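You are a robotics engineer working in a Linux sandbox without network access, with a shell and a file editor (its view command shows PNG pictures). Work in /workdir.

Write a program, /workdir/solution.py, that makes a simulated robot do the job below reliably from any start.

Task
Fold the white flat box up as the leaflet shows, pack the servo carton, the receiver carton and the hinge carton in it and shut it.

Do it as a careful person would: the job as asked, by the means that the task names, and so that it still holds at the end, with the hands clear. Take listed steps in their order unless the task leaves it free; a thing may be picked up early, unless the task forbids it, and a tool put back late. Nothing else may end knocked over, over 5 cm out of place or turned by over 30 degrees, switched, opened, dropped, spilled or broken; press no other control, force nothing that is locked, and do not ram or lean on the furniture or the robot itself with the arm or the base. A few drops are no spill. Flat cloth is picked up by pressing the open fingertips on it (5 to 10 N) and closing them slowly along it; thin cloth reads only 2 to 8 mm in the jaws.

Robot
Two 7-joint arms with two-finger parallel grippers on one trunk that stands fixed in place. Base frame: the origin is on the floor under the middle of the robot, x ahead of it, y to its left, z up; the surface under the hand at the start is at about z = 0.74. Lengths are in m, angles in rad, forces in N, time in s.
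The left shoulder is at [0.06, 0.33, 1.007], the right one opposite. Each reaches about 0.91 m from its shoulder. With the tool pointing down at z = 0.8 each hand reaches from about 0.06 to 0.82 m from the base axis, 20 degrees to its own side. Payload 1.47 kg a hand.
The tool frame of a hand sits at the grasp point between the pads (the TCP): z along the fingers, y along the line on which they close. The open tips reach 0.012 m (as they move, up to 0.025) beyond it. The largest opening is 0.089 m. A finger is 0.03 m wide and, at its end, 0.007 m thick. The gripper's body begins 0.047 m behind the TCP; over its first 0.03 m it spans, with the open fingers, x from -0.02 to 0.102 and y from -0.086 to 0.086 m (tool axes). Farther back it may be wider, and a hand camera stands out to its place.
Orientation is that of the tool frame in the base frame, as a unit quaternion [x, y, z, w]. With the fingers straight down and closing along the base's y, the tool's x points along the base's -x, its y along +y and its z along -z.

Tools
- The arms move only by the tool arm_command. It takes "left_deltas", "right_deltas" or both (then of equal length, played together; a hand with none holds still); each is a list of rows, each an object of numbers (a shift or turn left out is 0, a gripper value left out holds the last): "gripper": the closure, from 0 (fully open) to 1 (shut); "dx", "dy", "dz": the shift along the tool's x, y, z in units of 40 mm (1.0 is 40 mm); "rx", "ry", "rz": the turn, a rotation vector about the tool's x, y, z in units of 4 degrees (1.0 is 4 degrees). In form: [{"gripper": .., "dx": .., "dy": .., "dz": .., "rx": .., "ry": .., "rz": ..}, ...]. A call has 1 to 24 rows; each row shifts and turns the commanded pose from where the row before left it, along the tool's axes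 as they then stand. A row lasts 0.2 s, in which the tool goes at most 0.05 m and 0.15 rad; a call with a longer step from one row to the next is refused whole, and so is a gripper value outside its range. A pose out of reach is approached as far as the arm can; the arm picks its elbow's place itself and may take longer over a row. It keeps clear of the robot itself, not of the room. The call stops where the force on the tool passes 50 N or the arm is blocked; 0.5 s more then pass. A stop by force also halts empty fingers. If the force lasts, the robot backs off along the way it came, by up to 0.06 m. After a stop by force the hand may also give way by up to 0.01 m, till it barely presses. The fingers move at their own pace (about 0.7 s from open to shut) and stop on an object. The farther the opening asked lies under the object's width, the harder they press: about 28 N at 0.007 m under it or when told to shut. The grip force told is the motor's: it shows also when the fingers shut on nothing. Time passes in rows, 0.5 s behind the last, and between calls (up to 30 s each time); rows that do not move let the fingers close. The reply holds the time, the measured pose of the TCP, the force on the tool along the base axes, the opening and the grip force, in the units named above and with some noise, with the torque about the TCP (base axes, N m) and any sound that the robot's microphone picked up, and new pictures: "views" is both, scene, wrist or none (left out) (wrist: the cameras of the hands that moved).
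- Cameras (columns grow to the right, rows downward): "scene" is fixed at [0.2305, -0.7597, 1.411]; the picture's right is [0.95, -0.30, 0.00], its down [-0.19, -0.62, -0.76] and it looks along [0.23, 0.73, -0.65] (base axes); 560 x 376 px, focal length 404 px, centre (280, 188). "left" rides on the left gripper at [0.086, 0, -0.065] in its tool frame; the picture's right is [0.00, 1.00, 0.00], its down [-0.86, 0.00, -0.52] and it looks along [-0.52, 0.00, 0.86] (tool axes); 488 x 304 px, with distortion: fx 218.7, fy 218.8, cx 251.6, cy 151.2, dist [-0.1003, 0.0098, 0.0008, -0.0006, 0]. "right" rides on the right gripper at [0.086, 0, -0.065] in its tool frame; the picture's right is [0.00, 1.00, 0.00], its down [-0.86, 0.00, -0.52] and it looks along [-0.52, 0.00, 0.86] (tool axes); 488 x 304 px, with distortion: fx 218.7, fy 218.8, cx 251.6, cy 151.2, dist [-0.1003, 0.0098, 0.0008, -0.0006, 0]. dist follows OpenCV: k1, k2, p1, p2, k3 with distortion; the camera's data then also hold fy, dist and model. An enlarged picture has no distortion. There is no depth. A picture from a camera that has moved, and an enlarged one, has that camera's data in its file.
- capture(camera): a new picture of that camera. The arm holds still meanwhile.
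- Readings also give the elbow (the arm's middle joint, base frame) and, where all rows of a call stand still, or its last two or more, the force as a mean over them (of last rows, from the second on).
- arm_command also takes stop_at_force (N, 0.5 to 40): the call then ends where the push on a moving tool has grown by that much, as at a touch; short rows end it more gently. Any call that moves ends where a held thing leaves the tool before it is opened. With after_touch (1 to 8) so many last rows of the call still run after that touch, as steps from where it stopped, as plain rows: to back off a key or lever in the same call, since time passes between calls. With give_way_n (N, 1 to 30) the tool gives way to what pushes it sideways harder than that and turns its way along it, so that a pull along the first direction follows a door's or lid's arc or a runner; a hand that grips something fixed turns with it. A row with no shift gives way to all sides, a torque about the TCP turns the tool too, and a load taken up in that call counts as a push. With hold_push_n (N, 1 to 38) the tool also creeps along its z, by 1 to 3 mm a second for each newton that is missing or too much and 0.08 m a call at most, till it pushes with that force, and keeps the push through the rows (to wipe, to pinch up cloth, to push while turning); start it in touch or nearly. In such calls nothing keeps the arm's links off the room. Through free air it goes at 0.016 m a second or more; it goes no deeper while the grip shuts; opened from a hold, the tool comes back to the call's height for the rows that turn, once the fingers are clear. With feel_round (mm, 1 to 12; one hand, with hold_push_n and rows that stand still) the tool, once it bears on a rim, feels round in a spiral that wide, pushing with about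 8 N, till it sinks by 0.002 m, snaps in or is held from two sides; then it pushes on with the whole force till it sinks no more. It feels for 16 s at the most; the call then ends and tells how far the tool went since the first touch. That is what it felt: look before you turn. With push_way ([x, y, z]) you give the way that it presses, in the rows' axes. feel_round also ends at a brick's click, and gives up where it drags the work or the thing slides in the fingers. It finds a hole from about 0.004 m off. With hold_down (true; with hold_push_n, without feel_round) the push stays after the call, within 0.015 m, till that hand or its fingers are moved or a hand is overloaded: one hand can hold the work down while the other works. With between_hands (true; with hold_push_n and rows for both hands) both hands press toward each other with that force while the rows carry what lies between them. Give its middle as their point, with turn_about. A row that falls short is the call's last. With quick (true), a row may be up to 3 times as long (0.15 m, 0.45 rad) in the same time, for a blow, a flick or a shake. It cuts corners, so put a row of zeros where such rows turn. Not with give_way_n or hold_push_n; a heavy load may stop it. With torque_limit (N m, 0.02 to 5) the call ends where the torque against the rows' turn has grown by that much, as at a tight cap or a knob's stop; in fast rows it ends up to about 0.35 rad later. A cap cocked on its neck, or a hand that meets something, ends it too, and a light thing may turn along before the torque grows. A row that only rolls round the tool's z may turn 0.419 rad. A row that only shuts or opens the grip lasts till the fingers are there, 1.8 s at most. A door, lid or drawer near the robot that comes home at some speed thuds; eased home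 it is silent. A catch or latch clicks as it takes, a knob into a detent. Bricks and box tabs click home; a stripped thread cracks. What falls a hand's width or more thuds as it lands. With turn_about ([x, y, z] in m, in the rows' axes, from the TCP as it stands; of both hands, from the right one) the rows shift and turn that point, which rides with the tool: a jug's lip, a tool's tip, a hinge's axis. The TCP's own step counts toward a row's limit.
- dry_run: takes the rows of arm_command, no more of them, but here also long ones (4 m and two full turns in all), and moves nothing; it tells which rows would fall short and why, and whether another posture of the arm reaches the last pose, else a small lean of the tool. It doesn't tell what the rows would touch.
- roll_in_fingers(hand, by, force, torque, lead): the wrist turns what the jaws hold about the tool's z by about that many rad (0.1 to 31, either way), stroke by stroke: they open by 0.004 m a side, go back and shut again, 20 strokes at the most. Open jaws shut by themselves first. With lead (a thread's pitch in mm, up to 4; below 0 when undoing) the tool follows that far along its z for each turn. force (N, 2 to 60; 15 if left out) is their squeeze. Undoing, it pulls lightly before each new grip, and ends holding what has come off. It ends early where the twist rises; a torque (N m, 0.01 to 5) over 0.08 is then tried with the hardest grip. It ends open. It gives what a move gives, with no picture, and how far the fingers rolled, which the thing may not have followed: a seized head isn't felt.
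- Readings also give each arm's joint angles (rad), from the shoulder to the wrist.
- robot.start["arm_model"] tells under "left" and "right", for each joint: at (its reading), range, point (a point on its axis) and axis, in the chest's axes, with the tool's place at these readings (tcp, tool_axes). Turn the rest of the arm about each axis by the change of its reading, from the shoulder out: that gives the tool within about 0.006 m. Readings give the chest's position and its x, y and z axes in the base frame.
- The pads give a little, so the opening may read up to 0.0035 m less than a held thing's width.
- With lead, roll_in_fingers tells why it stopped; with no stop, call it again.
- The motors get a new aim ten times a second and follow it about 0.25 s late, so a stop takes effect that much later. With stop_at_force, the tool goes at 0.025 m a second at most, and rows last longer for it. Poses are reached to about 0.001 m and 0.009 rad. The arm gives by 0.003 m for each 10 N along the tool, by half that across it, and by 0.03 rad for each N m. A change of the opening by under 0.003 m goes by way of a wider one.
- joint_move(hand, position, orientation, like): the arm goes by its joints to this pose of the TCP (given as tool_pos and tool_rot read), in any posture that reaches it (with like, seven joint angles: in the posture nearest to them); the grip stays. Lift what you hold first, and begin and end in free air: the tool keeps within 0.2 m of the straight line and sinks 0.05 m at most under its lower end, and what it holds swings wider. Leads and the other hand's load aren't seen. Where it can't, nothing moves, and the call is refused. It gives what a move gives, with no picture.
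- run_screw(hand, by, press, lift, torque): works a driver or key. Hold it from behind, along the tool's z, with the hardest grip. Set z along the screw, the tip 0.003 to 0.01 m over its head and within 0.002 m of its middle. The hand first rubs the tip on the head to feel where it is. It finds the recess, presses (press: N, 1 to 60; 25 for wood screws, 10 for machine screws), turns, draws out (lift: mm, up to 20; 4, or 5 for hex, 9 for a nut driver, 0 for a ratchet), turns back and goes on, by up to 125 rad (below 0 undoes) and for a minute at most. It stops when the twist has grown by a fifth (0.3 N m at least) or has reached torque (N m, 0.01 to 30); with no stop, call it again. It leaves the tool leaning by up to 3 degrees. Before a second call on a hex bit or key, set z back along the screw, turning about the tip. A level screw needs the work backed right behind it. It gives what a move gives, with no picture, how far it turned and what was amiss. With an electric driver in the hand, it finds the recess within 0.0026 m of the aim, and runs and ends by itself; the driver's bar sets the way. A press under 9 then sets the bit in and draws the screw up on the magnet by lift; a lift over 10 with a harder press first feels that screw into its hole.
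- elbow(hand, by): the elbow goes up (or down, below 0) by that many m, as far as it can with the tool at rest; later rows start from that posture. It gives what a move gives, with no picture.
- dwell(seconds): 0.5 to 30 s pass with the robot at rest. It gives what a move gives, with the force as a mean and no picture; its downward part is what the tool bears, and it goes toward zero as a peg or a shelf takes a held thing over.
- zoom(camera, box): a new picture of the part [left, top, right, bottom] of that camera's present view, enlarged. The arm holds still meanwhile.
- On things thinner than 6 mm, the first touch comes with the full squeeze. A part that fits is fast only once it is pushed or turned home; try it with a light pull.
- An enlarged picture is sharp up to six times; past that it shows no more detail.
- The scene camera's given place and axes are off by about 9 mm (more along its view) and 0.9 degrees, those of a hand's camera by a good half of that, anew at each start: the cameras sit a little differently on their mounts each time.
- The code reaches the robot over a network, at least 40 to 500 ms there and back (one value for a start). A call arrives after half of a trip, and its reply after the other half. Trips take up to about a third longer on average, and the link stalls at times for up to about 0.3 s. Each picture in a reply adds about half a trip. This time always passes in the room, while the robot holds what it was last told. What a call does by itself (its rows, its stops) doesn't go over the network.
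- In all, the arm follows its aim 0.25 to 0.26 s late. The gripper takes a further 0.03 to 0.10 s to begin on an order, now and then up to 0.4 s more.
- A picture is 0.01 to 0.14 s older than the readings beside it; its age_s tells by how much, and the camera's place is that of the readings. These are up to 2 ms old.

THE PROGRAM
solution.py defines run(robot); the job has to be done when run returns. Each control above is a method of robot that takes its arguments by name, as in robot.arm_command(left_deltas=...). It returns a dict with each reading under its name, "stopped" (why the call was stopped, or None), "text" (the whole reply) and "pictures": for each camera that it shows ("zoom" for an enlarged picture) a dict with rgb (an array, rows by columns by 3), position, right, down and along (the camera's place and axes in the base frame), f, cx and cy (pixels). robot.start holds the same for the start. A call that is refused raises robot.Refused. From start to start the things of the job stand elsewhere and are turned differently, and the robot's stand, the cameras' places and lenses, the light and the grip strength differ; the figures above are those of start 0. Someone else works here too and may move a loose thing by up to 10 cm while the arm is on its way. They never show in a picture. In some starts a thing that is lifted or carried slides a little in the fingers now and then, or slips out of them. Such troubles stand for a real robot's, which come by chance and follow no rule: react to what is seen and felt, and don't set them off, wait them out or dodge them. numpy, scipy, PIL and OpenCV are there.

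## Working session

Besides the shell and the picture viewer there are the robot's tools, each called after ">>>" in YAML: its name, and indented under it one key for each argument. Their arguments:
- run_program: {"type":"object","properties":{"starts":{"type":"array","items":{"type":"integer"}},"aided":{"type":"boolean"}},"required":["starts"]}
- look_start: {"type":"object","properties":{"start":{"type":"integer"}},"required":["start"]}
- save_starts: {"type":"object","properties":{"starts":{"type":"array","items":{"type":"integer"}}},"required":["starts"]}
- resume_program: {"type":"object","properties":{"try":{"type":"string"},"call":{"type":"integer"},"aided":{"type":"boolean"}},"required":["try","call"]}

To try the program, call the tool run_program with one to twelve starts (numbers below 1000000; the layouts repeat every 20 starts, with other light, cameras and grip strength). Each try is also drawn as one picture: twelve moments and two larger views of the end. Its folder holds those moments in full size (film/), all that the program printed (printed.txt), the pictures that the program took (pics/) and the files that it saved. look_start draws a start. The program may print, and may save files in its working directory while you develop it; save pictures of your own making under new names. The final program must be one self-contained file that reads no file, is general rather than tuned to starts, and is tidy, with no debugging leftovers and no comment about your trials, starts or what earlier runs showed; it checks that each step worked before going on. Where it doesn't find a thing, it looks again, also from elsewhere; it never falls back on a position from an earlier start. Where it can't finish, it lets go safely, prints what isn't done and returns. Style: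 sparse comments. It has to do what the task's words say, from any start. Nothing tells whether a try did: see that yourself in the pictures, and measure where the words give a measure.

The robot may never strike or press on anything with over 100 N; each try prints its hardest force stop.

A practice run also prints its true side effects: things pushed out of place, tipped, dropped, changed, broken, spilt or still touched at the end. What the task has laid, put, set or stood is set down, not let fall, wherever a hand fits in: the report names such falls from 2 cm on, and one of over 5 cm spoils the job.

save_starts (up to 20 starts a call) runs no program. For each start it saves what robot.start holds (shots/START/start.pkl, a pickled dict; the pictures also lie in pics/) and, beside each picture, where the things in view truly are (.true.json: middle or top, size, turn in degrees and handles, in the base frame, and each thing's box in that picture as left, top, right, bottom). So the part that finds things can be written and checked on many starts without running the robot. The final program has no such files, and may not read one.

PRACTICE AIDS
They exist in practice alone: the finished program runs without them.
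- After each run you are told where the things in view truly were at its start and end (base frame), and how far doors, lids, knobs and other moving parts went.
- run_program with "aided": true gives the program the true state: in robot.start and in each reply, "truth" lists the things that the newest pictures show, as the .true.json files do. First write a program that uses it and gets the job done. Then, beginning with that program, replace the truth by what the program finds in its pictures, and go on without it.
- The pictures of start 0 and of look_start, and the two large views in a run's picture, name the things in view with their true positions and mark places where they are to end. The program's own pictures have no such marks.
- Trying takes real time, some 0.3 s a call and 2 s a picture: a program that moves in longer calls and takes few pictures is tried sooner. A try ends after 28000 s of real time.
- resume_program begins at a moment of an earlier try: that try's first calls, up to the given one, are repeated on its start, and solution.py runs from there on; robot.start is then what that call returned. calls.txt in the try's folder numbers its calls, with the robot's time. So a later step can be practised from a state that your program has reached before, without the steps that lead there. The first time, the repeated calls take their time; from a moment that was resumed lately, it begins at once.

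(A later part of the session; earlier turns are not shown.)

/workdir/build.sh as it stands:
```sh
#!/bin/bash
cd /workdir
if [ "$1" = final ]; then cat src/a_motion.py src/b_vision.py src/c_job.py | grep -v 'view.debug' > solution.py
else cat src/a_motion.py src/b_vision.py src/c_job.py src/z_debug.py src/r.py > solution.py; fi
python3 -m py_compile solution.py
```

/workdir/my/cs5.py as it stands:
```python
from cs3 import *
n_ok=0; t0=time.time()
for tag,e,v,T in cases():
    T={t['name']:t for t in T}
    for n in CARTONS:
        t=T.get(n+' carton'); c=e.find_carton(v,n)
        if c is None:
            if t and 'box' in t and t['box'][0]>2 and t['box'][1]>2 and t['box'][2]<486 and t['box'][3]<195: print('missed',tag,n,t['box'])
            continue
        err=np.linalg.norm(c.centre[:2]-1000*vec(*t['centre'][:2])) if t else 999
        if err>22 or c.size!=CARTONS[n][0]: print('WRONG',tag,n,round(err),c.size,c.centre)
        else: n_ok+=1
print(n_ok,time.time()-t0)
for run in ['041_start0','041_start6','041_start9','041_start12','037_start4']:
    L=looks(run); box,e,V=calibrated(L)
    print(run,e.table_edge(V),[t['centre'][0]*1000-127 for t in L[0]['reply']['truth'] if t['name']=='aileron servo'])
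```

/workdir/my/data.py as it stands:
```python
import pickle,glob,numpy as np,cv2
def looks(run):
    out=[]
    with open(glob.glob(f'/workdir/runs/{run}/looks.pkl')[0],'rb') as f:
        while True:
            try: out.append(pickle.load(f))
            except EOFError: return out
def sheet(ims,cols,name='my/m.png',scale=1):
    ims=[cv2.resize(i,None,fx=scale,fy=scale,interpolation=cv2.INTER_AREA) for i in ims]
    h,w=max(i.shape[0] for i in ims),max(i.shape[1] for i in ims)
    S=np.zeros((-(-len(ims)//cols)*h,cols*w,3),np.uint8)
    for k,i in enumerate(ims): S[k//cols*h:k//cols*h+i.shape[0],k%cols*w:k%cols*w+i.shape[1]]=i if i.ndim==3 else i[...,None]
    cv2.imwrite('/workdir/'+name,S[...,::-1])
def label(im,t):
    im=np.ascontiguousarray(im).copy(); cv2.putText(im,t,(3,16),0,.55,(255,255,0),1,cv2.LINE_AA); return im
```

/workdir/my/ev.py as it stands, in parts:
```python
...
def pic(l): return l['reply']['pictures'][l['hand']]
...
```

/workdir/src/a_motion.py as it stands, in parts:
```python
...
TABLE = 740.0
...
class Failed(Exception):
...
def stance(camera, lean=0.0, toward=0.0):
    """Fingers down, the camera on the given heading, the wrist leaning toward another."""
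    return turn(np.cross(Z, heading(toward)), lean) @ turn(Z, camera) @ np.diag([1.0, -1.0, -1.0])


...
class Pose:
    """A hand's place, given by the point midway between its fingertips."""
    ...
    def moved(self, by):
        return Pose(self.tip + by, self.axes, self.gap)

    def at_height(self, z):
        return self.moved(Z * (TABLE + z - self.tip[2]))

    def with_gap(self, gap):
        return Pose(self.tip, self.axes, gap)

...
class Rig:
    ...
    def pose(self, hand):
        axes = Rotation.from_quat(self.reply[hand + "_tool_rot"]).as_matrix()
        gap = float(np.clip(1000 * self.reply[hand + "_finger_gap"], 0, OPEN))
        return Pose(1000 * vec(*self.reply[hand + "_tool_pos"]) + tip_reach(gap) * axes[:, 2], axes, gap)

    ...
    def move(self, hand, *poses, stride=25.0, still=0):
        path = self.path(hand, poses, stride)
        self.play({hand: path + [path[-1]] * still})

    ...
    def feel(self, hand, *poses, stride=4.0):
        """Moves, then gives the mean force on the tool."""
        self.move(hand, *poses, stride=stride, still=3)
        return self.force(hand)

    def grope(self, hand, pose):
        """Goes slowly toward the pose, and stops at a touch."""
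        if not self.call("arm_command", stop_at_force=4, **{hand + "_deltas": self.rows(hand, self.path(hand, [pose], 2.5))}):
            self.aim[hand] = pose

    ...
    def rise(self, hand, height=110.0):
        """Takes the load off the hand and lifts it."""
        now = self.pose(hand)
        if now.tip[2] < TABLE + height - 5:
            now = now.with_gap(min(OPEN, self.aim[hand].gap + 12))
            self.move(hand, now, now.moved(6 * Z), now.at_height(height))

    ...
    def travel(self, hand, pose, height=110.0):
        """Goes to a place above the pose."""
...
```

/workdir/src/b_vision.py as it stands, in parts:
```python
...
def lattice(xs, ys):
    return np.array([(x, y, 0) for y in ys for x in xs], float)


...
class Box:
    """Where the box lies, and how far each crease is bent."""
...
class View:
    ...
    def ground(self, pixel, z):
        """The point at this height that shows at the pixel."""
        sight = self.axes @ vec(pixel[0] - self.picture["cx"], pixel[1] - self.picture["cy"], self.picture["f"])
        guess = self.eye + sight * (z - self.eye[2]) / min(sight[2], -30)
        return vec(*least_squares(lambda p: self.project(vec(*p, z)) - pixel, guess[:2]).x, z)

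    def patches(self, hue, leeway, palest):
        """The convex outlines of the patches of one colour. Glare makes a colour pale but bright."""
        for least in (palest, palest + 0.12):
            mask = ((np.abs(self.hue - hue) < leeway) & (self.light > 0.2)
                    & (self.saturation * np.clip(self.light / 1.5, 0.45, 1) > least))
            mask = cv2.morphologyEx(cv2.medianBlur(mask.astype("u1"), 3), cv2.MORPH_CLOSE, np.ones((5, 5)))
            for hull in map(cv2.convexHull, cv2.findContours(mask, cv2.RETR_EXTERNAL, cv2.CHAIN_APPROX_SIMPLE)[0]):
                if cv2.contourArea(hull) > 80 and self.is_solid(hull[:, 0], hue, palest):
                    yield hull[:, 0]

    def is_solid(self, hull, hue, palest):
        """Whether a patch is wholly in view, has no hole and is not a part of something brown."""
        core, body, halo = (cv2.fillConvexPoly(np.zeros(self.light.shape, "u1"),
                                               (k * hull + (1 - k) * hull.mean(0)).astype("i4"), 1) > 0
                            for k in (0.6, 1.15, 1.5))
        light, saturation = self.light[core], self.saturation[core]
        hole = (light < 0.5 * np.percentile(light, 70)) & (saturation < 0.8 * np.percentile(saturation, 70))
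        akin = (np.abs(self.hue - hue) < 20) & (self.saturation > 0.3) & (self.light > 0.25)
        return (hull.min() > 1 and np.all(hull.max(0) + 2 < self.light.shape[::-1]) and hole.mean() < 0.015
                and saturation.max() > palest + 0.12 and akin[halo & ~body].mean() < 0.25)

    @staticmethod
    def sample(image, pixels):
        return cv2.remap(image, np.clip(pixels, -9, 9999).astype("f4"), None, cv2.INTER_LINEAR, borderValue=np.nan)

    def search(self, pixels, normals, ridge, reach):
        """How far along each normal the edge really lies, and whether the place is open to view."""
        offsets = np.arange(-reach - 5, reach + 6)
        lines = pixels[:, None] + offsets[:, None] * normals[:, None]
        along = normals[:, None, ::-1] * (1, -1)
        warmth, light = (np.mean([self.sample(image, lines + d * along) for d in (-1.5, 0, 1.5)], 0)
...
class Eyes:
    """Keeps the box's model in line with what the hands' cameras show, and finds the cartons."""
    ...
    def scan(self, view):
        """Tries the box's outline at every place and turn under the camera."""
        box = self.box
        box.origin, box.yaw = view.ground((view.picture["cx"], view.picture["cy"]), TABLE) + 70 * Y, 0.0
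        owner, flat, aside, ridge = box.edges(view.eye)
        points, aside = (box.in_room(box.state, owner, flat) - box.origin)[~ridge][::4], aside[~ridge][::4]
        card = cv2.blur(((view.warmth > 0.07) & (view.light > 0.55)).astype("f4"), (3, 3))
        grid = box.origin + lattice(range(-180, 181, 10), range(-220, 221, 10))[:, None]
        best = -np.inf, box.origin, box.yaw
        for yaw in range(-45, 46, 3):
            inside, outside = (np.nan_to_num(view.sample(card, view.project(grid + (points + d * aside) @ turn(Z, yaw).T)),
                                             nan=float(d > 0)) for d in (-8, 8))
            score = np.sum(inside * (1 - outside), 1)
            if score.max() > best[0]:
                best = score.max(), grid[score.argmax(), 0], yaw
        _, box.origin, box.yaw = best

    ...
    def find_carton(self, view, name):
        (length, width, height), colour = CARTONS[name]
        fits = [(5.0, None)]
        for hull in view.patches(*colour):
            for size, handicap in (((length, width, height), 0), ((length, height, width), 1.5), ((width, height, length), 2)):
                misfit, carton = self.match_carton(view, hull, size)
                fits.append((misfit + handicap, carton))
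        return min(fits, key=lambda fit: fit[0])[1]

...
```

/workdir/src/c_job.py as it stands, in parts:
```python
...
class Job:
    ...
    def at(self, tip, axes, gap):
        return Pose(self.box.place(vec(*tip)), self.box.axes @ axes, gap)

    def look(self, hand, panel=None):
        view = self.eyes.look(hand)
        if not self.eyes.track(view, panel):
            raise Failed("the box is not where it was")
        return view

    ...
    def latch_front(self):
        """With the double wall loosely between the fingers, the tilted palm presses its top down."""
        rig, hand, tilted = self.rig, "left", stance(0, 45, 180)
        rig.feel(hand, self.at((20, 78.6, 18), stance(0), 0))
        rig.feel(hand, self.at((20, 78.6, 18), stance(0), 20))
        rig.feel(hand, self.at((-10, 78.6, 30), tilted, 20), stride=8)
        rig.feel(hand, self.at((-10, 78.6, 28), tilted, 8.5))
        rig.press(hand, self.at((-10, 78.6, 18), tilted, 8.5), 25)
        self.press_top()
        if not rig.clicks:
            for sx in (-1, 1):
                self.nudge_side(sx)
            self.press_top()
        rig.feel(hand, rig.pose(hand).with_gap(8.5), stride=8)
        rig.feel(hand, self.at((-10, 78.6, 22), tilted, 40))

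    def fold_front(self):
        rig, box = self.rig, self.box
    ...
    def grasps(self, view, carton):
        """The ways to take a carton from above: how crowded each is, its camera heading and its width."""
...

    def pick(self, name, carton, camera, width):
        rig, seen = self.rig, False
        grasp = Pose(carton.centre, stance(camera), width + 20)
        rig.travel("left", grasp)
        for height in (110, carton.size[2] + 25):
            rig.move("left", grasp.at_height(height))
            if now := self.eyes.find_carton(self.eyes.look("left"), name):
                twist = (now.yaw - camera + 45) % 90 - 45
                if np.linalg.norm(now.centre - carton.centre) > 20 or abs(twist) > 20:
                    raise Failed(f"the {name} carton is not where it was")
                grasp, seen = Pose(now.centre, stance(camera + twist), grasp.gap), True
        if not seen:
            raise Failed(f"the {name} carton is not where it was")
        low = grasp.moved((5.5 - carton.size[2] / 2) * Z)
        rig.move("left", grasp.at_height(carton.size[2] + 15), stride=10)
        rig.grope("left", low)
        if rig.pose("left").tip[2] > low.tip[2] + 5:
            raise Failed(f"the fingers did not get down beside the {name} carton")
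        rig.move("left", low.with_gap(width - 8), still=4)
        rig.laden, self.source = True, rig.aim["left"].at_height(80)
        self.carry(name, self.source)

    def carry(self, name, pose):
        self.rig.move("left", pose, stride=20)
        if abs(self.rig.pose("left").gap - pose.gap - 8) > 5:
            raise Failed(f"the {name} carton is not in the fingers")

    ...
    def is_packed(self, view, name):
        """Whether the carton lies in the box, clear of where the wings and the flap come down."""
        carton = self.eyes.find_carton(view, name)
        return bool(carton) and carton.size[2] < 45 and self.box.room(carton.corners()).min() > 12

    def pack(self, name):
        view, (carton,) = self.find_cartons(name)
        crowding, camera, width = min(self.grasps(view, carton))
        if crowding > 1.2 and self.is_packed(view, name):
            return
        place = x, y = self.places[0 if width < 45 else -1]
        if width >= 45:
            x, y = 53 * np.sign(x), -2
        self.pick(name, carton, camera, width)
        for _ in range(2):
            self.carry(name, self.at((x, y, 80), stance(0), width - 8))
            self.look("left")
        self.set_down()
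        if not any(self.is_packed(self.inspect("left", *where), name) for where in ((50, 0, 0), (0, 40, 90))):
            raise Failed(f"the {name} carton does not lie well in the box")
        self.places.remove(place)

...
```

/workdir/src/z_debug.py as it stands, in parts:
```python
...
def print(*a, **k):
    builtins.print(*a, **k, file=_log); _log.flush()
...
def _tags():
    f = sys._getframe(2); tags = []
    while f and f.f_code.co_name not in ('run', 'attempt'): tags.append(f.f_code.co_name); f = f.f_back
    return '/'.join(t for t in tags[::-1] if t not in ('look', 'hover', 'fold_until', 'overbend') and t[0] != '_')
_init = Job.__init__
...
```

>>> run_program:
  starts: [1,2]
  aided: true

```text
start 1: the program ran to its end; ended at 752 s after 414 calls; force stops 0; side effects: none; picture: runs/044_start1/film.png
truly, at the start (base frame, m): white flat box middle [0.453, -0.118, 0.741], turned -169.0 degrees; servo carton middle [0.355, 0.217, 0.75], turned 33.0 degrees; white flat box inside top [0.454, -0.12, 0.743], turned -169.0 degrees; receiver carton middle [0.438, 0.151, 0.749], turned -20.0 degrees; hinge carton middle [0.605, 0.135, 0.749], turned 79.0 degrees; wing rib middle [0.488, 0.254, 0.761], turned -90.0 degrees; wing rib middle [0.483, 0.282, 0.761], turned -90.0 degrees; white flat box back wall middle [0.474, -0.225, 0.741], turned to -0.0 degrees (shut 90.0, open 0.0); white flat box inner wall middle [0.421, 0.046, 0.741], turned to -0.0 degrees (shut 90.0, open 0.0); wing rib middle [0.491, 0.31, 0.761], turned -90.0 degrees; white flat box right back ear middle [0.353, -0.248, 0.741], turned to 0.0 degrees (shut 90.0, open 0.0); white flat box right side middle [0.332, -0.142, 0.741], turned to 0.0 degrees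 (shut 90.0, open 0.0); white flat box wall top middle [0.427, 0.017, 0.741], turned to -0.0 degrees (shut 90.0, open 0.0); wing rib middle [0.485, 0.338, 0.761], turned -90.0 degrees; aileron servo middle [0.327, 0.305, 0.756], turned -82.0 degrees; white flat box front wall middle [0.432, -0.012, 0.741], turned to -0.0 degrees (shut 90.0, open 0.0)
truly, at the end (base frame, m): wing rib middle [0.488, 0.254, 0.761], turned -90.0 degrees; wing rib middle [0.483, 0.282, 0.761], turned -90.0 degrees; aileron servo middle [0.327, 0.305, 0.756], turned -82.0 degrees; wing rib middle [0.491, 0.31, 0.761], turned -90.0 degrees; white flat box wall top middle [0.399, 0.062, 0.795], turned to 85.1 degrees (shut 90.0, open 0.0); wing rib middle [0.485, 0.338, 0.761], turned -90.0 degrees; white flat box back wall middle [0.402, -0.099, 0.768], turned to 87.7 degrees (shut 90.0, open 0.0); white flat box front wall middle [0.398, 0.066, 0.768], turned to 89.5 degrees (shut 90.0, open 0.0); wing rib middle [0.49, 0.366, 0.761], turned -90.0 degrees; white flat box inner wall middle [0.399, 0.059, 0.769], turned to 94.1 degrees (shut 90.0, open 0.0); white flat box left back ear middle [0.469, -0.093, 0.768], turned to 89.5 degrees (shut 90.0, open 0.0); wing rib middle [0.482, 0.394, 0.761], turned -90.0 degrees; rib holder middle [0.482, 0.38, 0.747], turned -90.0 degrees; root brace middle [0.347, 0.415, 0.752], turned -90.0 degrees; servo mount middle [0.291, 0.415, 0.755], turned -90.0 degrees; small rest middle [0.317, 0.415, 0.747], turned -90.0 degrees
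truly, parts that move: white flat box back wall turns from 90 (shut) to 0 (open) degrees: -0 at the start, -1.1 to 90.5 on the way, 87.7 at the end; white flat box inner wall turns from 90 (shut) to 0 (open) degrees: -0 at the start, -0 to 129 on the way, 94.1 at the end; white flat box right back ear turns from 90 (shut) to 0 (open) degrees: 0 at the start, -68.1 to 152.9 on the way, 89.5 at the end; white flat box right side turns from 90 (shut) to 0 (open) degrees: 0 at the start, 0 to 157.8 on the way, 89.3 at the end; white flat box wall top turns from 90 (shut) to 0 (open) degrees: -0 at the start, -0 to 89.1 on the way, 85.1 at the end; white flat box front wall turns from 90 (shut) to 0 (open) degrees: -0 at the start, -0.1 to 90.6 on the way, 89.5 at the end; white flat box lid turns from 90 (shut) to 0 (open) degrees: 0 at the start, -0.4 to 92.6 on the way, 92.6 at the end; white flat box right lid wing turns from 90 (shut) to 0 (open) degrees: 0 at the start, 0 to 164.1 on the way, 95 at the end
{'bw': '88', 'iw': '94', 'lbe': '90', 'l': '93', 'rbe': '90', 'rlw': '95', 'rs': '89', 'wt': '85', 'box': '400,-16,1', 'tilt': '0', 'rfe': '90', 'fw': '90', 'lfe': '90', 'ls': '89', 'llw': '95', 'lf': '87'} calls 414 The box is folded, packed and shut.

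start 2: the program ran to its end; ended at 763 s after 366 calls; force stops 0; side effects: none; picture: runs/044_start2/film.png
truly, at the start (base frame, m): white flat box middle [0.478, -0.15, 0.741], turned 160.0 degrees; servo carton middle [0.341, 0.116, 0.75], turned 2.0 degrees; white flat box inside top [0.478, -0.152, 0.743], turned 160.0 degrees; receiver carton middle [0.424, 0.104, 0.749], turned -70.0 degrees; hinge carton middle [0.639, 0.084, 0.749], turned 55.0 degrees; wing rib middle [0.538, 0.154, 0.761], turned -90.0 degrees; wing rib middle [0.533, 0.182, 0.761], turned -90.0 degrees; aileron servo middle [0.377, 0.205, 0.756], turned -82.0 degrees; wing rib middle [0.541, 0.21, 0.761], turned -90.0 degrees; wing rib middle [0.535, 0.238, 0.761], turned -90.0 degrees; wing rib middle [0.54, 0.266, 0.761], turned -90.0 degrees; white flat box right front ear middle [0.4, -0.007, 0.741], turned to -0.0 degrees (shut 90.0, open 0.0); white flat box back wall middle [0.441, -0.252, 0.741], turned to -0.0 degrees (shut 90.0, open 0.0); white flat box inner wall middle [0.536, 0.007, 0.741], turned to -0.0 degrees (shut 90.0, open 0.0); wing rib middle [0.532, 0.294, 0.761], turned -90.0 degrees; white flat box right side middle [0.363, -0.108, 0.741], turned to 0.0 degrees (shut 90.0, open 0.0)
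truly, at the end (base frame, m): white flat box middle [0.424, -0.072, 0.741], turned -180.0 degrees; servo carton middle [0.341, 0.116, 0.75], turned 2.0 degrees; white flat box inside top [0.424, -0.073, 0.743], turned -180.0 degrees; receiver carton middle [0.424, 0.104, 0.749], turned -70.0 degrees; hinge carton middle [0.639, 0.084, 0.749], turned 55.0 degrees; white flat box lid flap middle [0.426, -0.314, 0.894], turned to 47.8 degrees (shut 90.0, open 0.0); white flat box right lid wing middle [0.335, -0.244, 0.842], turned to 96.1 degrees (shut 90.0, open 0.0); white flat box lid middle [0.425, -0.254, 0.824], turned to -0.1 degrees (shut 90.0, open 0.0); white flat box wall top middle [0.424, 0.007, 0.795], turned to 86.4 degrees (shut 90.0, open 0.0); white flat box left lid wing middle [0.514, -0.243, 0.841], turned to 97.9 degrees (shut 90.0, open 0.0); white flat box right back ear middle [0.357, -0.151, 0.768], turned to 89.0 degrees (shut 90.0, open 0.0); aileron servo middle [0.377, 0.205, 0.756], turned -82.0 degrees; white flat box front wall middle [0.424, 0.01, 0.768], turned to 89.5 degrees (shut 90.0, open 0.0); white flat box inner wall middle [0.424, 0.003, 0.769], turned to 92.8 degrees (shut 90.0, open 0.0); white flat box back wall middle [0.425, -0.174, 0.758], turned to 39.4 degrees (shut 90.0, open 0.0); white flat box right side middle [0.327, -0.072, 0.768], turned to 89.1 degrees (shut 90.0, open 0.0)
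truly, parts that move: white flat box right front ear turns from 90 (shut) to 0 (open) degrees: -0 at the start, -59.8 to 152.3 on the way, 89.6 at the end; white flat box back wall turns from 90 (shut) to 0 (open) degrees: -0 at the start, -1.1 to 90.5 on the way, 39.4 at the end; white flat box inner wall turns from 90 (shut) to 0 (open) degrees: -0 at the start, -0 to 130.6 on the way, 92.8 at the end; white flat box right side turns from 90 (shut) to 0 (open) degrees: 0 at the start, 0 to 155.2 on the way, 89.1 at the end; white flat box right back ear turns from 90 (shut) to 0 (open) degrees: 0 at the start, -59.8 to 153.9 on the way, 89 at the end; white flat box front wall turns from 90 (shut) to 0 (open) degrees: -0 at the start, -0.1 to 90.6 on the way, 89.5 at the end; white flat box lid turns from 90 (shut) to 0 (open) degrees: 0 at the start, -0.4 to 12.1 on the way, -0.1 at the end; white flat box left side turns from 90 (shut) to 0 (open) degrees: 0 at the start, 0 to 159 on the way, 89.1 at the end
TROUBLE 303 the rows must be a list of 1 to 24 entries
TROUBLE 323 the rows must be a list of 1 to 24 entries
TROUBLE 340 the rows must be a list of 1 to 24 entries
TROUBLE 357 the rows must be a list of 1 to 24 entries
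{'bw': '39', 'fw': '90', 'lbe': '87', 'ls': '89', 'l': '0', 'rbe': '89', 'rs': '89', 'box': '424,-72,0', 'tilt': '0', 'rlw': '96', 'iw': '93', 'lfe': '90', 'rfe': '90', 'wt': '86', 'llw': '98', 'lf': '48'} calls 362 Giving up: the rows must be a list of 1 to 24 entries. Not done: packing the servo carton, packing the receiver carton, packing the hinge carton, shutting the lid, making sure that the lid stays shut.
```

```bash
cd /workdir; awk '{print $NF}' /tmp/ev4.txt | tr '\n' ' '; echo; awk '$NF<0.8' /tmp/ev4.txt; grep -E "FIT|STAGE|NOTE" runs/044_start1/log.txt | cut -c1-190; grep -n -E "CARTON|File|REFUSED" runs/044_start2/log.txt | sed -n 1,22p | cut -c1-190
```

```text
0.97 0.84 0.96 0.97 0.93 0.99 0.82 0.93 0.24 0.25 0.72 0.92 0.18 0.99 0.97 0.91 0.97 0.97 0.98 0.99 0.97 0.81 0.33 0.98 0.95 0.99 0.82 0.94 0.99 0.95 0.98 0.93 0.25 0.97 0.19 0.23 0.97 0.97 0.26 1.0 
8 [ 473.9 -181.  1038. ] [393.6 -14.2   8. ] [393.5 -15.8   9.7] 0.24
9 [ 451.8 -328.8 1098.2] [406.7   8.7 -33. ] [409.4   7.2 -34.8] 0.25
10 [ 294.1  -96.5 1128.8] [ 5.7 -5.2 -1. ] [ 2.5 -2.3 -1. ] 0.72
12 [ 450.2 -160.2 1037.7] [392.8 -44.8   4. ] [393.9 -43.6   3.5] 0.18
22 [ 471.2 -309.5 1089.6] [385.3 130.9  17. ] [394.5 135.2  16.4] 0.33
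32 [ 353.1 -147.3 1096.6] [382.1 -51.8   4. ] [386.6 -46.9   2.7] 0.25
34 [ 486.4 -265.1 1058.4] [373.4 160.2   5. ] [372.4 156.2   5.1] 0.19
35 [ 469.6 -320.3 1047.4] [398.7  51.8   7. ] [401.2  54.    6.5] 0.23
38 [ 498.2 -265.6 1051.3] [444.  116.1  15. ] [443.2 112.4  15.6] 0.26
   FIT step2/survey/find_box q0.81 [ 457.5 -117.6   11.3] err [4.5 0.4 0.3] 
   FIT step2/survey q0.91 [ 453.3 -117.7   11.1] err [0.3 0.3 0.1] 
[19] _att2:5 STAGE DONE 
   FIT step2/fold_sides/square_up/track q0.97 [ 453.9 -117.4   11.3] err [0.9 0.6 0.3] 
   FIT step2/fold_sides/square_up/track q0.90 [ 453.  -117.6   11.1] err [0.  0.4 0.1] 
   FIT step2/fold_sides/square_up/track q0.98 [ 420.7 -112.4    2.2] err [-0.3  0.6  0.2] 
   FIT step2/fold_sides/square_up/track q0.99 [ 421.1 -112.1    2.3] err [0.1 0.9 0.3] 
   FIT step2/fold_sides/square_up/track q0.85 [ 419.9 -112.1    2.1] err [-1.1  0.9  0.1] 
   FIT step2/fold_sides/square_up/track q0.98 [ 403.2 -105.    -0.1] err [ 0.2  1.  -0.1] 
   FIT step2/fold_sides/hold/track q0.92 [ 403.  -106.1   -0.2] err [-0.  -0.1 -0.2] 
   FIT step2/fold_sides/fold_side/raise_panel/get_under/track q0.74 [ 403.4 -105.2   -0.2] err [ 0.4  0.8 -0.2] 
   FIT step2/fold_sides/fold_side/raise_panel/get_under/track q0.98 [ 413.3 -103.6    0.9] err [ 0.3  1.4 -0.1] rs~21(+1)
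   FIT step2/fold_sides/fold_side/inspect/track q0.90 [ 412.8 -104.     1. ] err [-0.2  1.   0. ] rs~91(+0) rfe~-35(+1) rbe~-35(+1)
   FIT step2/fold_sides/fold_side/raise_panel/get_under/track q0.66 [ 413.1 -103.3    1. ] err [1.1 1.7 0. ] rs~91(-0)
   FIT step2/fold_sides/fold_side/raise_panel/get_under/track q0.98 [ 402.5 -103.5    0.6] err [-0.5  1.5  0.6] ls~17(-1)
   FIT step2/fold_sides/fold_side/inspect/track q0.91 [ 403.1 -104.6    0.4] err [0.1 0.4 0.4] ls~91(-0) rs~90(+0) lfe~-36(+0) lbe~-36(-0) rfe~-35(-0) rbe~-37(-2)
   FIT step2/fold_sides/fold_ear/inspect/track q0.86 [ 403.3 -104.7    0.4] err [0.3 0.3 0.4] ls~88(+1) rs~91(+1) lbe~87(-1) rfe~-35(-0) rbe~-36(-1)
   FIT step2/fold_sides/fold_ear/inspect/track q0.85 [ 403.3 -104.2    0.3] err [0.3 0.8 0.3] ls~87(+0) rs~87(+1) lbe~87(-1) rfe~-35(-0) rbe~87(-1)
[115] _att2:5 STAGE DONE 
   FIT step2/fold_front/hold/track q0.95 [ 403.7 -103.4    0.3] err [0.7 1.6 0.3] ls~87(+0) rs~86(+0) lfe~-37(-1) lbe~87(-1) rfe~-36(-1) rbe~87(-1)
   FIT step2/fold_front/fold_ear/inspect/track q0.91 [ 403.1 -104.6    0.3] err [-0.9  0.4  0.3] ls~87(-0) rs~86(+0) lfe~87(-0) rfe~-35(-0)
   FIT step2/fold_front/fold_ear/inspect/track q0.90 [ 404.  -105.2    0.4] err [-0.  -0.2  0.4] ls~87(-0) rs~86(+0) lfe~86(-1) rfe~87(-0)
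   FIT step2/fold_front/raise_panel/get_under/track q0.89 [ 404.2 -104.4    0.3] err [0.2 0.6 0.3] ls~86(-1) rs~85(-1) lfe~87(+0) rfe~89(+2)
   FIT step2/fold_front/raise_panel/get_under/track q0.69 [ 402.1 -108.1    0.6] err [-1.9  0.9 -0.4] iw~18(+4) rs~86(-0) rfe~91(+4)
   FIT step2/fold_front/inspect/track q0.96 [ 404.9 -109.3    0.7] err [ 0.9 -0.3 -0.3] iw~70(+6) ls~87(-0) rs~85(-1) lfe~86(-1) rfe~88(+1)
   FIT step2/fold_front/roll_front/track q0.82 [ 404.9 -108.6    0.5] err [ 0.9  0.4 -0.5] iw~71(+7) ls~86(-1) rs~85(-1) lfe~86(-1) rfe~88(+1)
   FIT step2/fold_front/roll_front/track q0.96 [ 403.8 -108.     1.1] err [-0.2 -1.   0.1] fw~27(-1) iw~62(+4) rs~86(+0) lfe~86(-1) rfe~87(+0)
   NOTE 177 ['stopped in row 4 (left hand): the held thing left the tool; the commanded pose is now the measured one']
   NOTE 190 ['heard: click, click']
   FIT step2/fold_front/inspect/track q0.98 [389.8 -70.9   0.5] err [ 0.8 -0.9  0.5] fw~88(-2) ls~89(+0) rs~89(+0)
[199] _att2:5 STAGE DONE 
   FIT step2/shift/track q0.99 [390.8 -70.2   0.5] err [ 1.8 -0.2  0.5] lbe~87(-0) rbe~87(-0)
   FIT step2/shift/inspect/track q0.91 [399.  -19.9   0.2] err [1.  0.1 0.2] lbe~87(+0) rbe~87(+0)
[215] _att2:5 STAGE DONE 
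   FIT step2/fold_lid_edges/hold/track q1.00 [398.2 -19.3   0.1] err [0.2 0.7 0.1] 
   FIT step2/fold_lid_edges/raise_panel/get_under/track q0.78 [399.4 -18.9   0.1] err [0.4 1.1 0.1] 
   FIT step2/fold_lid_edges/raise_panel/get_under/track q0.93 [401.  -18.1   1.4] err [-0.   1.9  0.4] rlw~18(-0)
   FIT step2/fold_lid_edges/inspect/track q0.87 [400.5 -19.5   1.8] err [ 0.5  0.5 -0.2] rlw~96(+0)
   FIT step2/fold_lid_edges/raise_panel/get_under/track q0.83 [400.2 -18.6   1.7] err [ 0.2  1.4 -0.3] rlw~97(+1)
   FIT step2/fold_lid_edges/raise_panel/get_under/track q0.84 [396.6 -18.2   1.2] err [-0.4  1.8  0.2] llw~17(-2)
   FIT step2/fold_lid_edges/inspect/track q0.85 [397.8 -19.5   0.9] err [ 0.8  0.5 -0.1] llw~95(-1) rlw~97(+1)
   FIT step2/fold_lid_edges/raise_panel/get_under/track q0.84 [396.8 -19.6   1. ] err [-0.2  0.4 -0. ] llw~95(-1) rlw~97(+1)
   FIT step2/fold_lid_edges/raise_panel/get_under/track q0.97 [397.5 -15.1   1.1] err [-1.5  0.9  0.1] lf~20(-0) llw~95(-1) rlw~96(-0)
   FIT step2/fold_lid_edges/inspect/track q0.83 [397.9 -14.1   0.9] err [-1.1  1.9 -0.1] lf~53(-3) llw~95(-1) rlw~98(+2)
[280] _att2:5 STAGE DONE 
   FIT step2/raise_back/hold/track q0.91 [398.7 -15.4   0.9] err [-0.3  0.6 -0.1] llw~95(-1) rlw~96(+0)
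   FIT step2/raise_back/track q0.79 [399.  -14.6   0.6] err [ 0.   1.4 -0.4] lf~55(-1) llw~95(-1) rlw~97(+1)
   FIT step2/raise_back/track q0.80 [399.7 -15.1   0.7] err [ 0.7  1.9 -0.3] bw~21(-1) lf~46(+0) llw~95(-1) rlw~95(-1) lbe~86(-1) rbe~87(+0)
   FIT step2/raise_back/inspect/track q0.85 [400.4 -15.7   0.9] err [ 0.4  0.3 -0.1] bw~38(-1) llw~95(-1) lbe~88(-0) rbe~87(-1)
[308] _att2:5 STAGE DONE 
   FIT step2/pack/track q0.95 [400.2 -16.2   1.1] err [ 0.2 -0.2  0.1] bw~39(-0) rlw~95(-1) lbe~88(-0) rbe~88(-0)
   FIT step2/pack/track q0.95 [400.3 -16.2   1.1] err [ 0.3 -0.2  0.1] bw~39(-0) rlw~95(-1) lbe~88(-0) rbe~87(-1)
   FIT step2/pack/<genexpr>/inspect/track q0.93 [401.2 -15.7   0.8] err [ 1.2  0.3 -0.2] bw~39(-0) llw~96(+0) lbe~88(-0) rbe~87(-1)
[331] _att2:5 STAGE DONE 
   FIT step2/pack/track q0.83 [400.2 -16.1   1. ] err [ 0.2 -0.1  0. ] bw~38(-1) rlw~94(-2) lbe~87(-1) rbe~87(-1)
   FIT step2/pack/track q0.82 [400.3 -16.    1. ] err [ 0.3  0.  -0. ] bw~38(-1) rlw~94(-2) lbe~88(-0) rbe~88(-0)
   FIT step2/pack/<genexpr>/inspect/track q0.94 [401.  -15.8   0.8] err [ 1.   0.2 -0.2] bw~38(-1) llw~96(+0) lbe~88(-0) rbe~88(-0)
[354] _att2:5 STAGE DONE 
   FIT step2/pack/track q0.87 [400.  -16.1   0.9] err [ 0.  -0.1 -0.1] bw~39(-0) llw~95(-1) lbe~87(-1)
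   FIT step2/pack/track q0.87 [400.  -15.9   1. ] err [-0.   0.1 -0. ] bw~39(-0) llw~95(-1) lbe~87(-1)
   FIT step2/pack/<genexpr>/inspect/track q0.93 [401.3 -16.1   0.8] err [ 1.3 -0.1 -0.2] bw~38(-1) llw~96(+0) lbe~88(-0) rbe~88(-0)
[377] _att2:5 STAGE DONE 
   FIT step2/shut/hold/track q0.84 [400.8 -16.3   1.1] err [ 0.8 -0.3  0.1] bw~39(+0) llw~95(-1) rlw~93(-3)
[407] _att2:5 STAGE DONE 
   FIT step2/check_shut/inspect/track q0.98 [400.3 -16.7   1.3] err [ 0.3 -0.7  0.3] bw~88(+0)
   FIT step2/check_shut/inspect/track q0.96 [399.8 -15.7   1.3] err [-0.2  0.3  0.3] bw~87(-1) l~91(-2)
[414] _att2:5 STAGE DONE 
25:   CARTON receiver (array([426.6, 103.2, 749. ]), 109, (58, 36, 18)) ([0.424, 0.104, 0.749], -70.0, 0)
26:   CARTON hinge (array([643.6,  83.4, 749. ]), 48, (52, 32, 18)) ([0.639, 0.084, 0.749], 55.0, 0)
27:   CARTON servo (array([342.2, 118. , 768. ]), 86, (36, 20, 56)) ([0.341, 0.116, 0.75], 2.0, 0)
146:   CARTON receiver (array([426.5, 103.1, 749. ]), 110, (58, 36, 18)) ([0.424, 0.104, 0.749], -70.0, 0)
147:   CARTON hinge (array([642.7,  83.9, 749. ]), 52, (52, 32, 18)) ([0.639, 0.084, 0.749], 55.0, 0)
148:   CARTON servo (array([341. , 118.8, 768. ]), 95, (36, 20, 56)) ([0.341, 0.116, 0.75], 2.0, 0)
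226:   CARTON servo (array([342.3, 118.6, 768. ]), 87, (36, 20, 56)) ([0.341, 0.116, 0.75], 2.0, 0)
229:   CARTON servo (array([339.6, 115.8, 750. ]), 1, (56, 36, 20)) ([0.341, 0.116, 0.75], 2.0, 0)
231:   CARTON servo (array([339.5, 115.8, 750. ]), 2, (56, 36, 20)) ([0.341, 0.116, 0.75], 2.0, 0)
232:   REFUSED arm_command the rows must be a list of 1 to 24 entries
234:  File "solution.py", line 107, in call
237:  File "solution.py", line 1255, in call
253:   CARTON servo (array([342.3, 117.5, 768. ]), 84, (36, 20, 56)) ([0.341, 0.116, 0.75], 2.0, 0)
256:   CARTON servo (array([339.4, 116.1, 750. ]), 2, (56, 36, 20)) ([0.341, 0.116, 0.75], 2.0, 0)
258:   CARTON servo (array([339.6, 115.8, 750. ]), 2, (56, 36, 20)) ([0.341, 0.116, 0.75], 2.0, 0)
259:   REFUSED arm_command the rows must be a list of 1 to 24 entries
261:  File "solution.py", line 107, in call
264:  File "solution.py", line 1255, in call
```

```bash
cd /workdir && awk '/^\[17[4-9]\]|^\[18[0-9]\]|^\[19[0-9]\]/' runs/044_start1/log.txt | cut -c1-170;  grep -E "latch_front|press_top" runs/044_start2/log.txt | cut -c1-170
```

```text
[174] roll_front:24  l (20.9,64.0,51.5) g44 F(-0.5,0.9,1.8) fw=87 iw=97 wt=10
[175] roll_front:26  l (21.1,64.9,41.5) g42 F(-0.3,-0.2,2.3) fw=90 iw=107 lfe=90 rfe=90 wt=12
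[176] roll_front:26  l (21.5,66.9,32.8) g36 F(-0.2,-0.4,2.9) fw=89 iw=120 wt=13
[179] roll_front:26  l (21.5,70.1,27.6) g27 F(1.1,-2.2,4.8) fw=90 iw=129 wt=16 box=404,-107,1
[180] roll_front:27  l (21.7,71.4,24.5) g24 F(-1.8,0.4,12.5) iw=128 rs=87 wt=25
[181] roll_front:28  l (21.5,74.1,21.2) g19 F(1.5,-3.4,6.6) iw=126 wt=37
[182] latch_front:3  l (21.4,78.5,18.9) g10 F(3.7,-2.9,2.2) fw=91 iw=124 ls=88 rs=88 wt=54
[183] latch_front:4  l (19.9,77.6,18.5) g20 F(0.6,-2.4,2.0) fw=90 iw=120 wt=48
[184] latch_front:5  l (-10.5,78.0,29.3) g21 F(0.8,-3.5,0.1) iw=123 wt=44
[185] latch_front:6  l (-10.6,78.6,28.3) g12 F(-0.8,-2.7,0.4) iw=122 wt=53
[186] latch_front:7  l (-10.2,79.0,20.0) g10 F(-1.8,1.0,18.1) iw=120 wt=59
[187] latch_front:7  l (-10.4,79.2,19.8) g10 F(1.6,-1.6,19.9) iw=119 wt=60
[188] latch_front:7  l (-10.6,79.2,18.7) g11 F(0.8,-0.7,24.6) iw=114 wt=65
[191] press_top:5  r (68.5,76.0,57.1) g0 F(0.3,-1.5,7.9) bw=-1 iw=99 ls=89 rs=89 wt=81
[192] press_top:5  r (68.4,76.1,55.8) g0 F(-1.2,-2.5,24.0) iw=92 wt=89 tilt=1
[194] latch_front:13  l (-9.6,79.2,16.6) g10 F(-0.2,0.5,1.0) bw=0 iw=91 box=405,-107,1 tilt=0
[195] latch_front:14  l (-9.8,78.5,22.5) g40 F(0.0,-0.1,0.3) iw=92 wt=88
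[198] hover:2 jump l lbe=87 rbe=87 wt=87 box=389,-70,0
[199] look:1 look 32 
[199] _att2:5 STAGE DONE 
[169] latch_front:3  l (21.4,77.4,19.8) g12 F(0.6,0.0,4.9) fw=91 iw=125 ls=89 wt=50
[170] latch_front:4  l (20.0,76.5,19.2) g20 F(-0.7,-2.3,1.8) fw=90 iw=122 wt=45
[171] latch_front:5  l (-8.8,77.4,30.9) g20 F(1.3,-2.9,1.3) iw=124 wt=42 box=424,-155,0
[172] latch_front:6  l (-8.5,77.9,29.2) g12 F(0.5,-3.4,1.8) wt=50
[173] latch_front:7  l (-8.5,78.9,20.5) g10 F(-0.2,-0.5,15.4) iw=120 wt=58
[174] latch_front:7  l (-9.0,78.9,19.2) g10 F(0.7,-0.2,23.2) iw=118 wt=61
[177] press_top:5  r (67.9,75.7,57.3) g0 F(0.2,0.6,6.5) iw=100 rs=89 wt=81 box=423,-155,0
[178] press_top:5  r (68.0,75.6,56.0) g0 F(-2.5,0.8,21.5) bw=-1 iw=92 wt=88 tilt=1
[179] press_top:5  r (68.0,75.8,55.7) g0 F(-2.6,-1.3,28.2) iw=90 wt=90
[181] latch_front:13  l (-8.6,79.4,16.5) g10 F(-1.6,-0.5,3.9) bw=0 box=424,-155,0 tilt=0
[182] latch_front:14  l (-9.0,77.7,22.6) g40 F(0.1,0.1,0.4) wt=89
```

```bash
cd /workdir && sed -n 194,200p runs/044_start1/calls.txt | cut -c1-200; grep -A2 "latch_front:14" runs/044_start2/log.txt | cut -c1-150; python3 - <<'E'
import re,glob,numpy as np
for f in sorted(glob.glob('/workdir/runs/0[34]*/log.txt')):
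    last=None
    for l in open(f):
        m=re.search(r'box=(-?\d+),(-?\d+),(-?\d+)',l)
        if m:
            b=np.array(list(map(int,m.groups())))
            if last is not None and np.linalg.norm((b-last)[:2])>14 and not re.search('square|shift|drag',l): print(f[14:26],last,l.strip()[:120])
            last=b
E
```

```text
194 367.5 s arm_command
195 369.1 s arm_command
196 370.9 s arm_command
197 372.1 s arm_command
198 374.9 s joint_move
199 375.0 s capture
200 376.5 s arm_command
[182] latch_front:14  l (-9.0,77.7,22.6) g40 F(0.1,0.1,0.4) wt=89
[185] hover:2 jump l 
[186] look:1 look 29 
032_start3/l [498 -47  -1] [42] shut:11  l (-0.5,148.6,99.1) g0 F(-0.0,-0.0,0.0) bw=90 lbe=91 l=37 rbe=91 rlw=81 wt=88 box=498,-30,-1
032_start3/l [498 -30  -1] [43] shut:13  r (0.3,-44.5,65.6) g80 F(-0.1,-0.6,0.6) bw=63 lbe=88 l=22 rbe=88 box=499,63,-1
032_start3/l [499  65  -1] [56] shut:27  l (-0.9,55.0,54.5) g0 F(0.5,4.1,3.8) bw=53 l=27 lf=44 box=501,107,-1
033_start3/l [498 -47  -1] [12] shut:13  l (-0.2,150.3,90.0) g0 F(-0.1,-0.1,0.2) bw=86 lbe=89 l=28 rbe=89 wt=88 box=498,5,-1
033_start3/l [498   5  -1] [13] shut:15  r (0.0,-46.8,65.0) g89 F(-0.0,-0.3,-0.1) bw=63 lbe=88 l=22 rbe=88 box=499,63,-1
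033_start3/l [499  68  -1] [26] shut:29  l (0.2,56.5,54.4) g0 F(0.5,4.2,3.8) bw=53 l=26 lf=44 box=500,109,-1
044_start1/l [ 453 -118   11] [34] look:1 look 11 box=421,-113,2
044_start1/l [ 421 -113    2] [44] look:1 look 14 box=403,-106,0
044_start1/l [ 405 -107    1] [198] hover:2 jump l lbe=87 rbe=87 wt=87 box=389,-70,0
044_start2/l [ 478 -150  -20] [34] look:1 look 11 box=423,-154,0
```

```bash
cd /workdir && python3 - <<'E'
s=open('src/b_vision.py').read()
a=s.index('    def patches(self'); b=s.index('    @staticmethod\n    def sample')
s=s[:a]+'''    def patches(self, hue, leeway, palest):
        """The convex outlines of the patches of one colour. Glare makes a colour pale but bright."""
        depth = (self.saturation * np.clip(self.light / 1.5, 0.45, 1)
                 * (np.abs(self.hue - hue) < leeway) * (self.light > 0.2))
        for mask in (depth > palest + 0.12, depth > palest, (depth > palest) | (self.light > 1.4)):
            mask = cv2.morphologyEx(cv2.medianBlur(mask.astype("u1"), 3), cv2.MORPH_CLOSE, np.ones((5, 5)))
            for contour in cv2.findContours(mask, cv2.RETR_EXTERNAL, cv2.CHAIN_APPROX_SIMPLE)[0]:
                hull = cv2.convexHull(contour)[:, 0]
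                if cv2.contourArea(hull) < 80 or hull.min() < 2 or np.any(hull.max(0) + 3 > mask.shape[::-1]):
                    continue
                core, body, halo = (cv2.fillConvexPoly(0 * mask, (k * hull + (1 - k) * hull.mean(0)).astype("i4"), 1) > 0
                                    for k in (0.6, 1.15, 1.5))
                light, saturation = self.light[core], self.saturation[core]
                hole = (light < 0.5 * np.percentile(light, 70)) & (saturation < 0.8 * np.percentile(saturation, 70))
                wood = (np.abs(self.hue - hue) < 20) & (self.saturation > 0.3) & (self.light > 0.25)
                if (hole.mean() < 0.015 and wood[halo & ~body].mean() < 0.25
                        and np.all(np.percentile(depth[body], (75, 97)) > (palest, palest + 0.08))):
                    yield hull

'''+s[b:]
s=s.replace('''(((length, width, height), 0), ((length, height, width), 1.5), ((width, height, length), 2)):''','''((length, width, height), 0), ((length, height, width), 1.5):''')
s=s.replace('''        """Tries the box's outline at every place and turn under the camera."""
        box = self.box
        box.origin, box.yaw = view.ground((view.picture["cx"], view.picture["cy"]), TABLE) + 70 * Y, 0.0
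''','''        """Tries the box's outline at every place and turn in front of the robot."""
        box = self.box
        box.origin, box.yaw = TABLE * Z, 0.0
''').replace('lattice(range(-180, 181, 10), range(-220, 221, 10))','lattice(range(260, 640, 10), range(-380, 140, 10))')
open('src/b_vision.py','w').write(s)

s=open('src/c_job.py').read()
a=s.index('    def pick(self'); b=s.index('    def carry(self')
s=s[:a]+'''    def approach(self, name, view, carton):
        """Brings the open fingers just above the carton, following it if it is not as it seemed."""
        rig = self.rig
        for _ in range(3):
            _, camera, width = min(self.grasps(view, carton))
            grasp, planned, seen = Pose(carton.centre, stance(camera), width + 20), carton, False
            rig.travel("left", grasp)
            for height in (110, carton.size[2] + 25):
                rig.move("left", grasp.at_height(height))
                view = self.eyes.look("left")
                if now := self.eyes.find_carton(view, name):
                    carton, twist = now, (now.yaw - planned.yaw + 90) % 180 - 90
                    seen = now.size == planned.size and np.linalg.norm(now.centre - planned.centre) < 15 and abs(twist) < 15
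                    if not seen:
                        break
                    grasp = Pose(now.centre, stance(camera + twist), grasp.gap)
            if seen:
                rig.move("left", grasp.at_height(carton.size[2] + 15), stride=10)
                return grasp.moved((5.5 - carton.size[2] / 2) * Z), width
        raise Failed(f"the {name} carton is not where it was")

    def pick(self, name, grasp, width):
        rig = self.rig
        rig.grope("left", grasp)
        if rig.pose("left").tip[2] > grasp.tip[2] + 5:
            raise Failed(f"the fingers did not get down beside the {name} carton")
        rig.move("left", grasp.with_gap(width - 8), still=4)
        rig.laden, self.source = True, rig.aim["left"].at_height(80)
        self.carry(name, self.source)

'''+s[b:]
s=s.replace('''        crowding, camera, width = min(self.grasps(view, carton))
        if crowding > 1.2 and self.is_packed(view, name):
            return
''','''        if self.is_packed(view, name) and min(self.grasps(view, carton))[0] > 1.2:
            return
        grasp, width = self.approach(name, view, carton)
''').replace("self.pick(name, carton, camera, width)","self.pick(name, grasp, width)")
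s=s.replace('''        for _ in range(2):
            self.carry(name, self.at((x, y, 80), stance(0), width - 8))
            self.look("left")
''','''        self.carry(name, self.at((x, y, 80), stance(0), width - 8))
        self.look("left")
        self.carry(name, self.at((x, y, 80), stance(0), width - 8))
''')
s=s.replace('''        rig.feel(hand, self.at((-10, 78.6, 22), tilted, 40))
''','''        rig.feel(hand, self.at((-10, 78.6, 22), tilted, 40))
        rig.rise(hand, 160)
''')
open('src/c_job.py','w').write(s)
E
sed -i "s/'look', 'hover', 'fold_until', 'overbend'/'look', 'hover', 'fold_until', 'overbend', 'step2', 'track', 'raise_panel'/" src/z_debug.py
./build.sh; cd my; python3 cs5.py | grep -v ^scan; python3 - <<'E'
from ev import *
L=looks('044_start2')
for l in L:
    if 'find_cartons' in l['tag']:
        box=Box(); box.state=l['prior']; e=Eyes(None,box); e.mounts=l['mounts']; e.tables=l['tables']; v=e.view('left',pic(l)); c=e.find_carton(v,'servo'); print(c.centre,c.yaw,c.size)
E
```

```text
WRONG 36r hinge 24 (52, 32, 18) [589.9 246.3 749. ]
[342.3 115.7 750. ] 2.2149773174656624 (56, 36, 20)
[342.3 116.4 750. ] 0.506611878813587 (56, 36, 20)
[342.5 116.8 750. ] -0.16548801569446048 (56, 36, 20)
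[342.3 116.4 750. ] 1.062929037105134 (56, 36, 20)
[342.3 115.6 750. ] 0.9936303989747596 (56, 36, 20)
[342.3 116.1 750. ] 1.1279601037605518 (56, 36, 20)Traceback (most recent call last):
  File "/workdir/my/cs5.py", line 3, in <module>
    for tag,e,v,T in cases():
                     ~~~~~^^
  File "/workdir/my/cs3.py", line 8, in cases
    L=looks(run); box,e,V=calibrated(L)
                          ~~~~~~~~~~^^^
  File "/workdir/my/ev.py", line 18, in calibrated
    box.origin=vec(430,-150,TABLE); t=time.time(); e.scan(V[1],(180,220),45); s0=box.state[:3]-L[0]['box']; t1=time.time()
                                                   ~~~~~~^^^^^^^^^^^^^^^^^^^
TypeError: Eyes.scan() takes 2 positional arguments but 4 were given
```

```bash
cd /workdir/my && sed -i 's/e.scan(V\[1\],(180,220),45)/e.scan(V[1])/' ev.py && (python3 cs5.py > /tmp/cs5.txt 2>&1 &)
```

```text
(no output)
```

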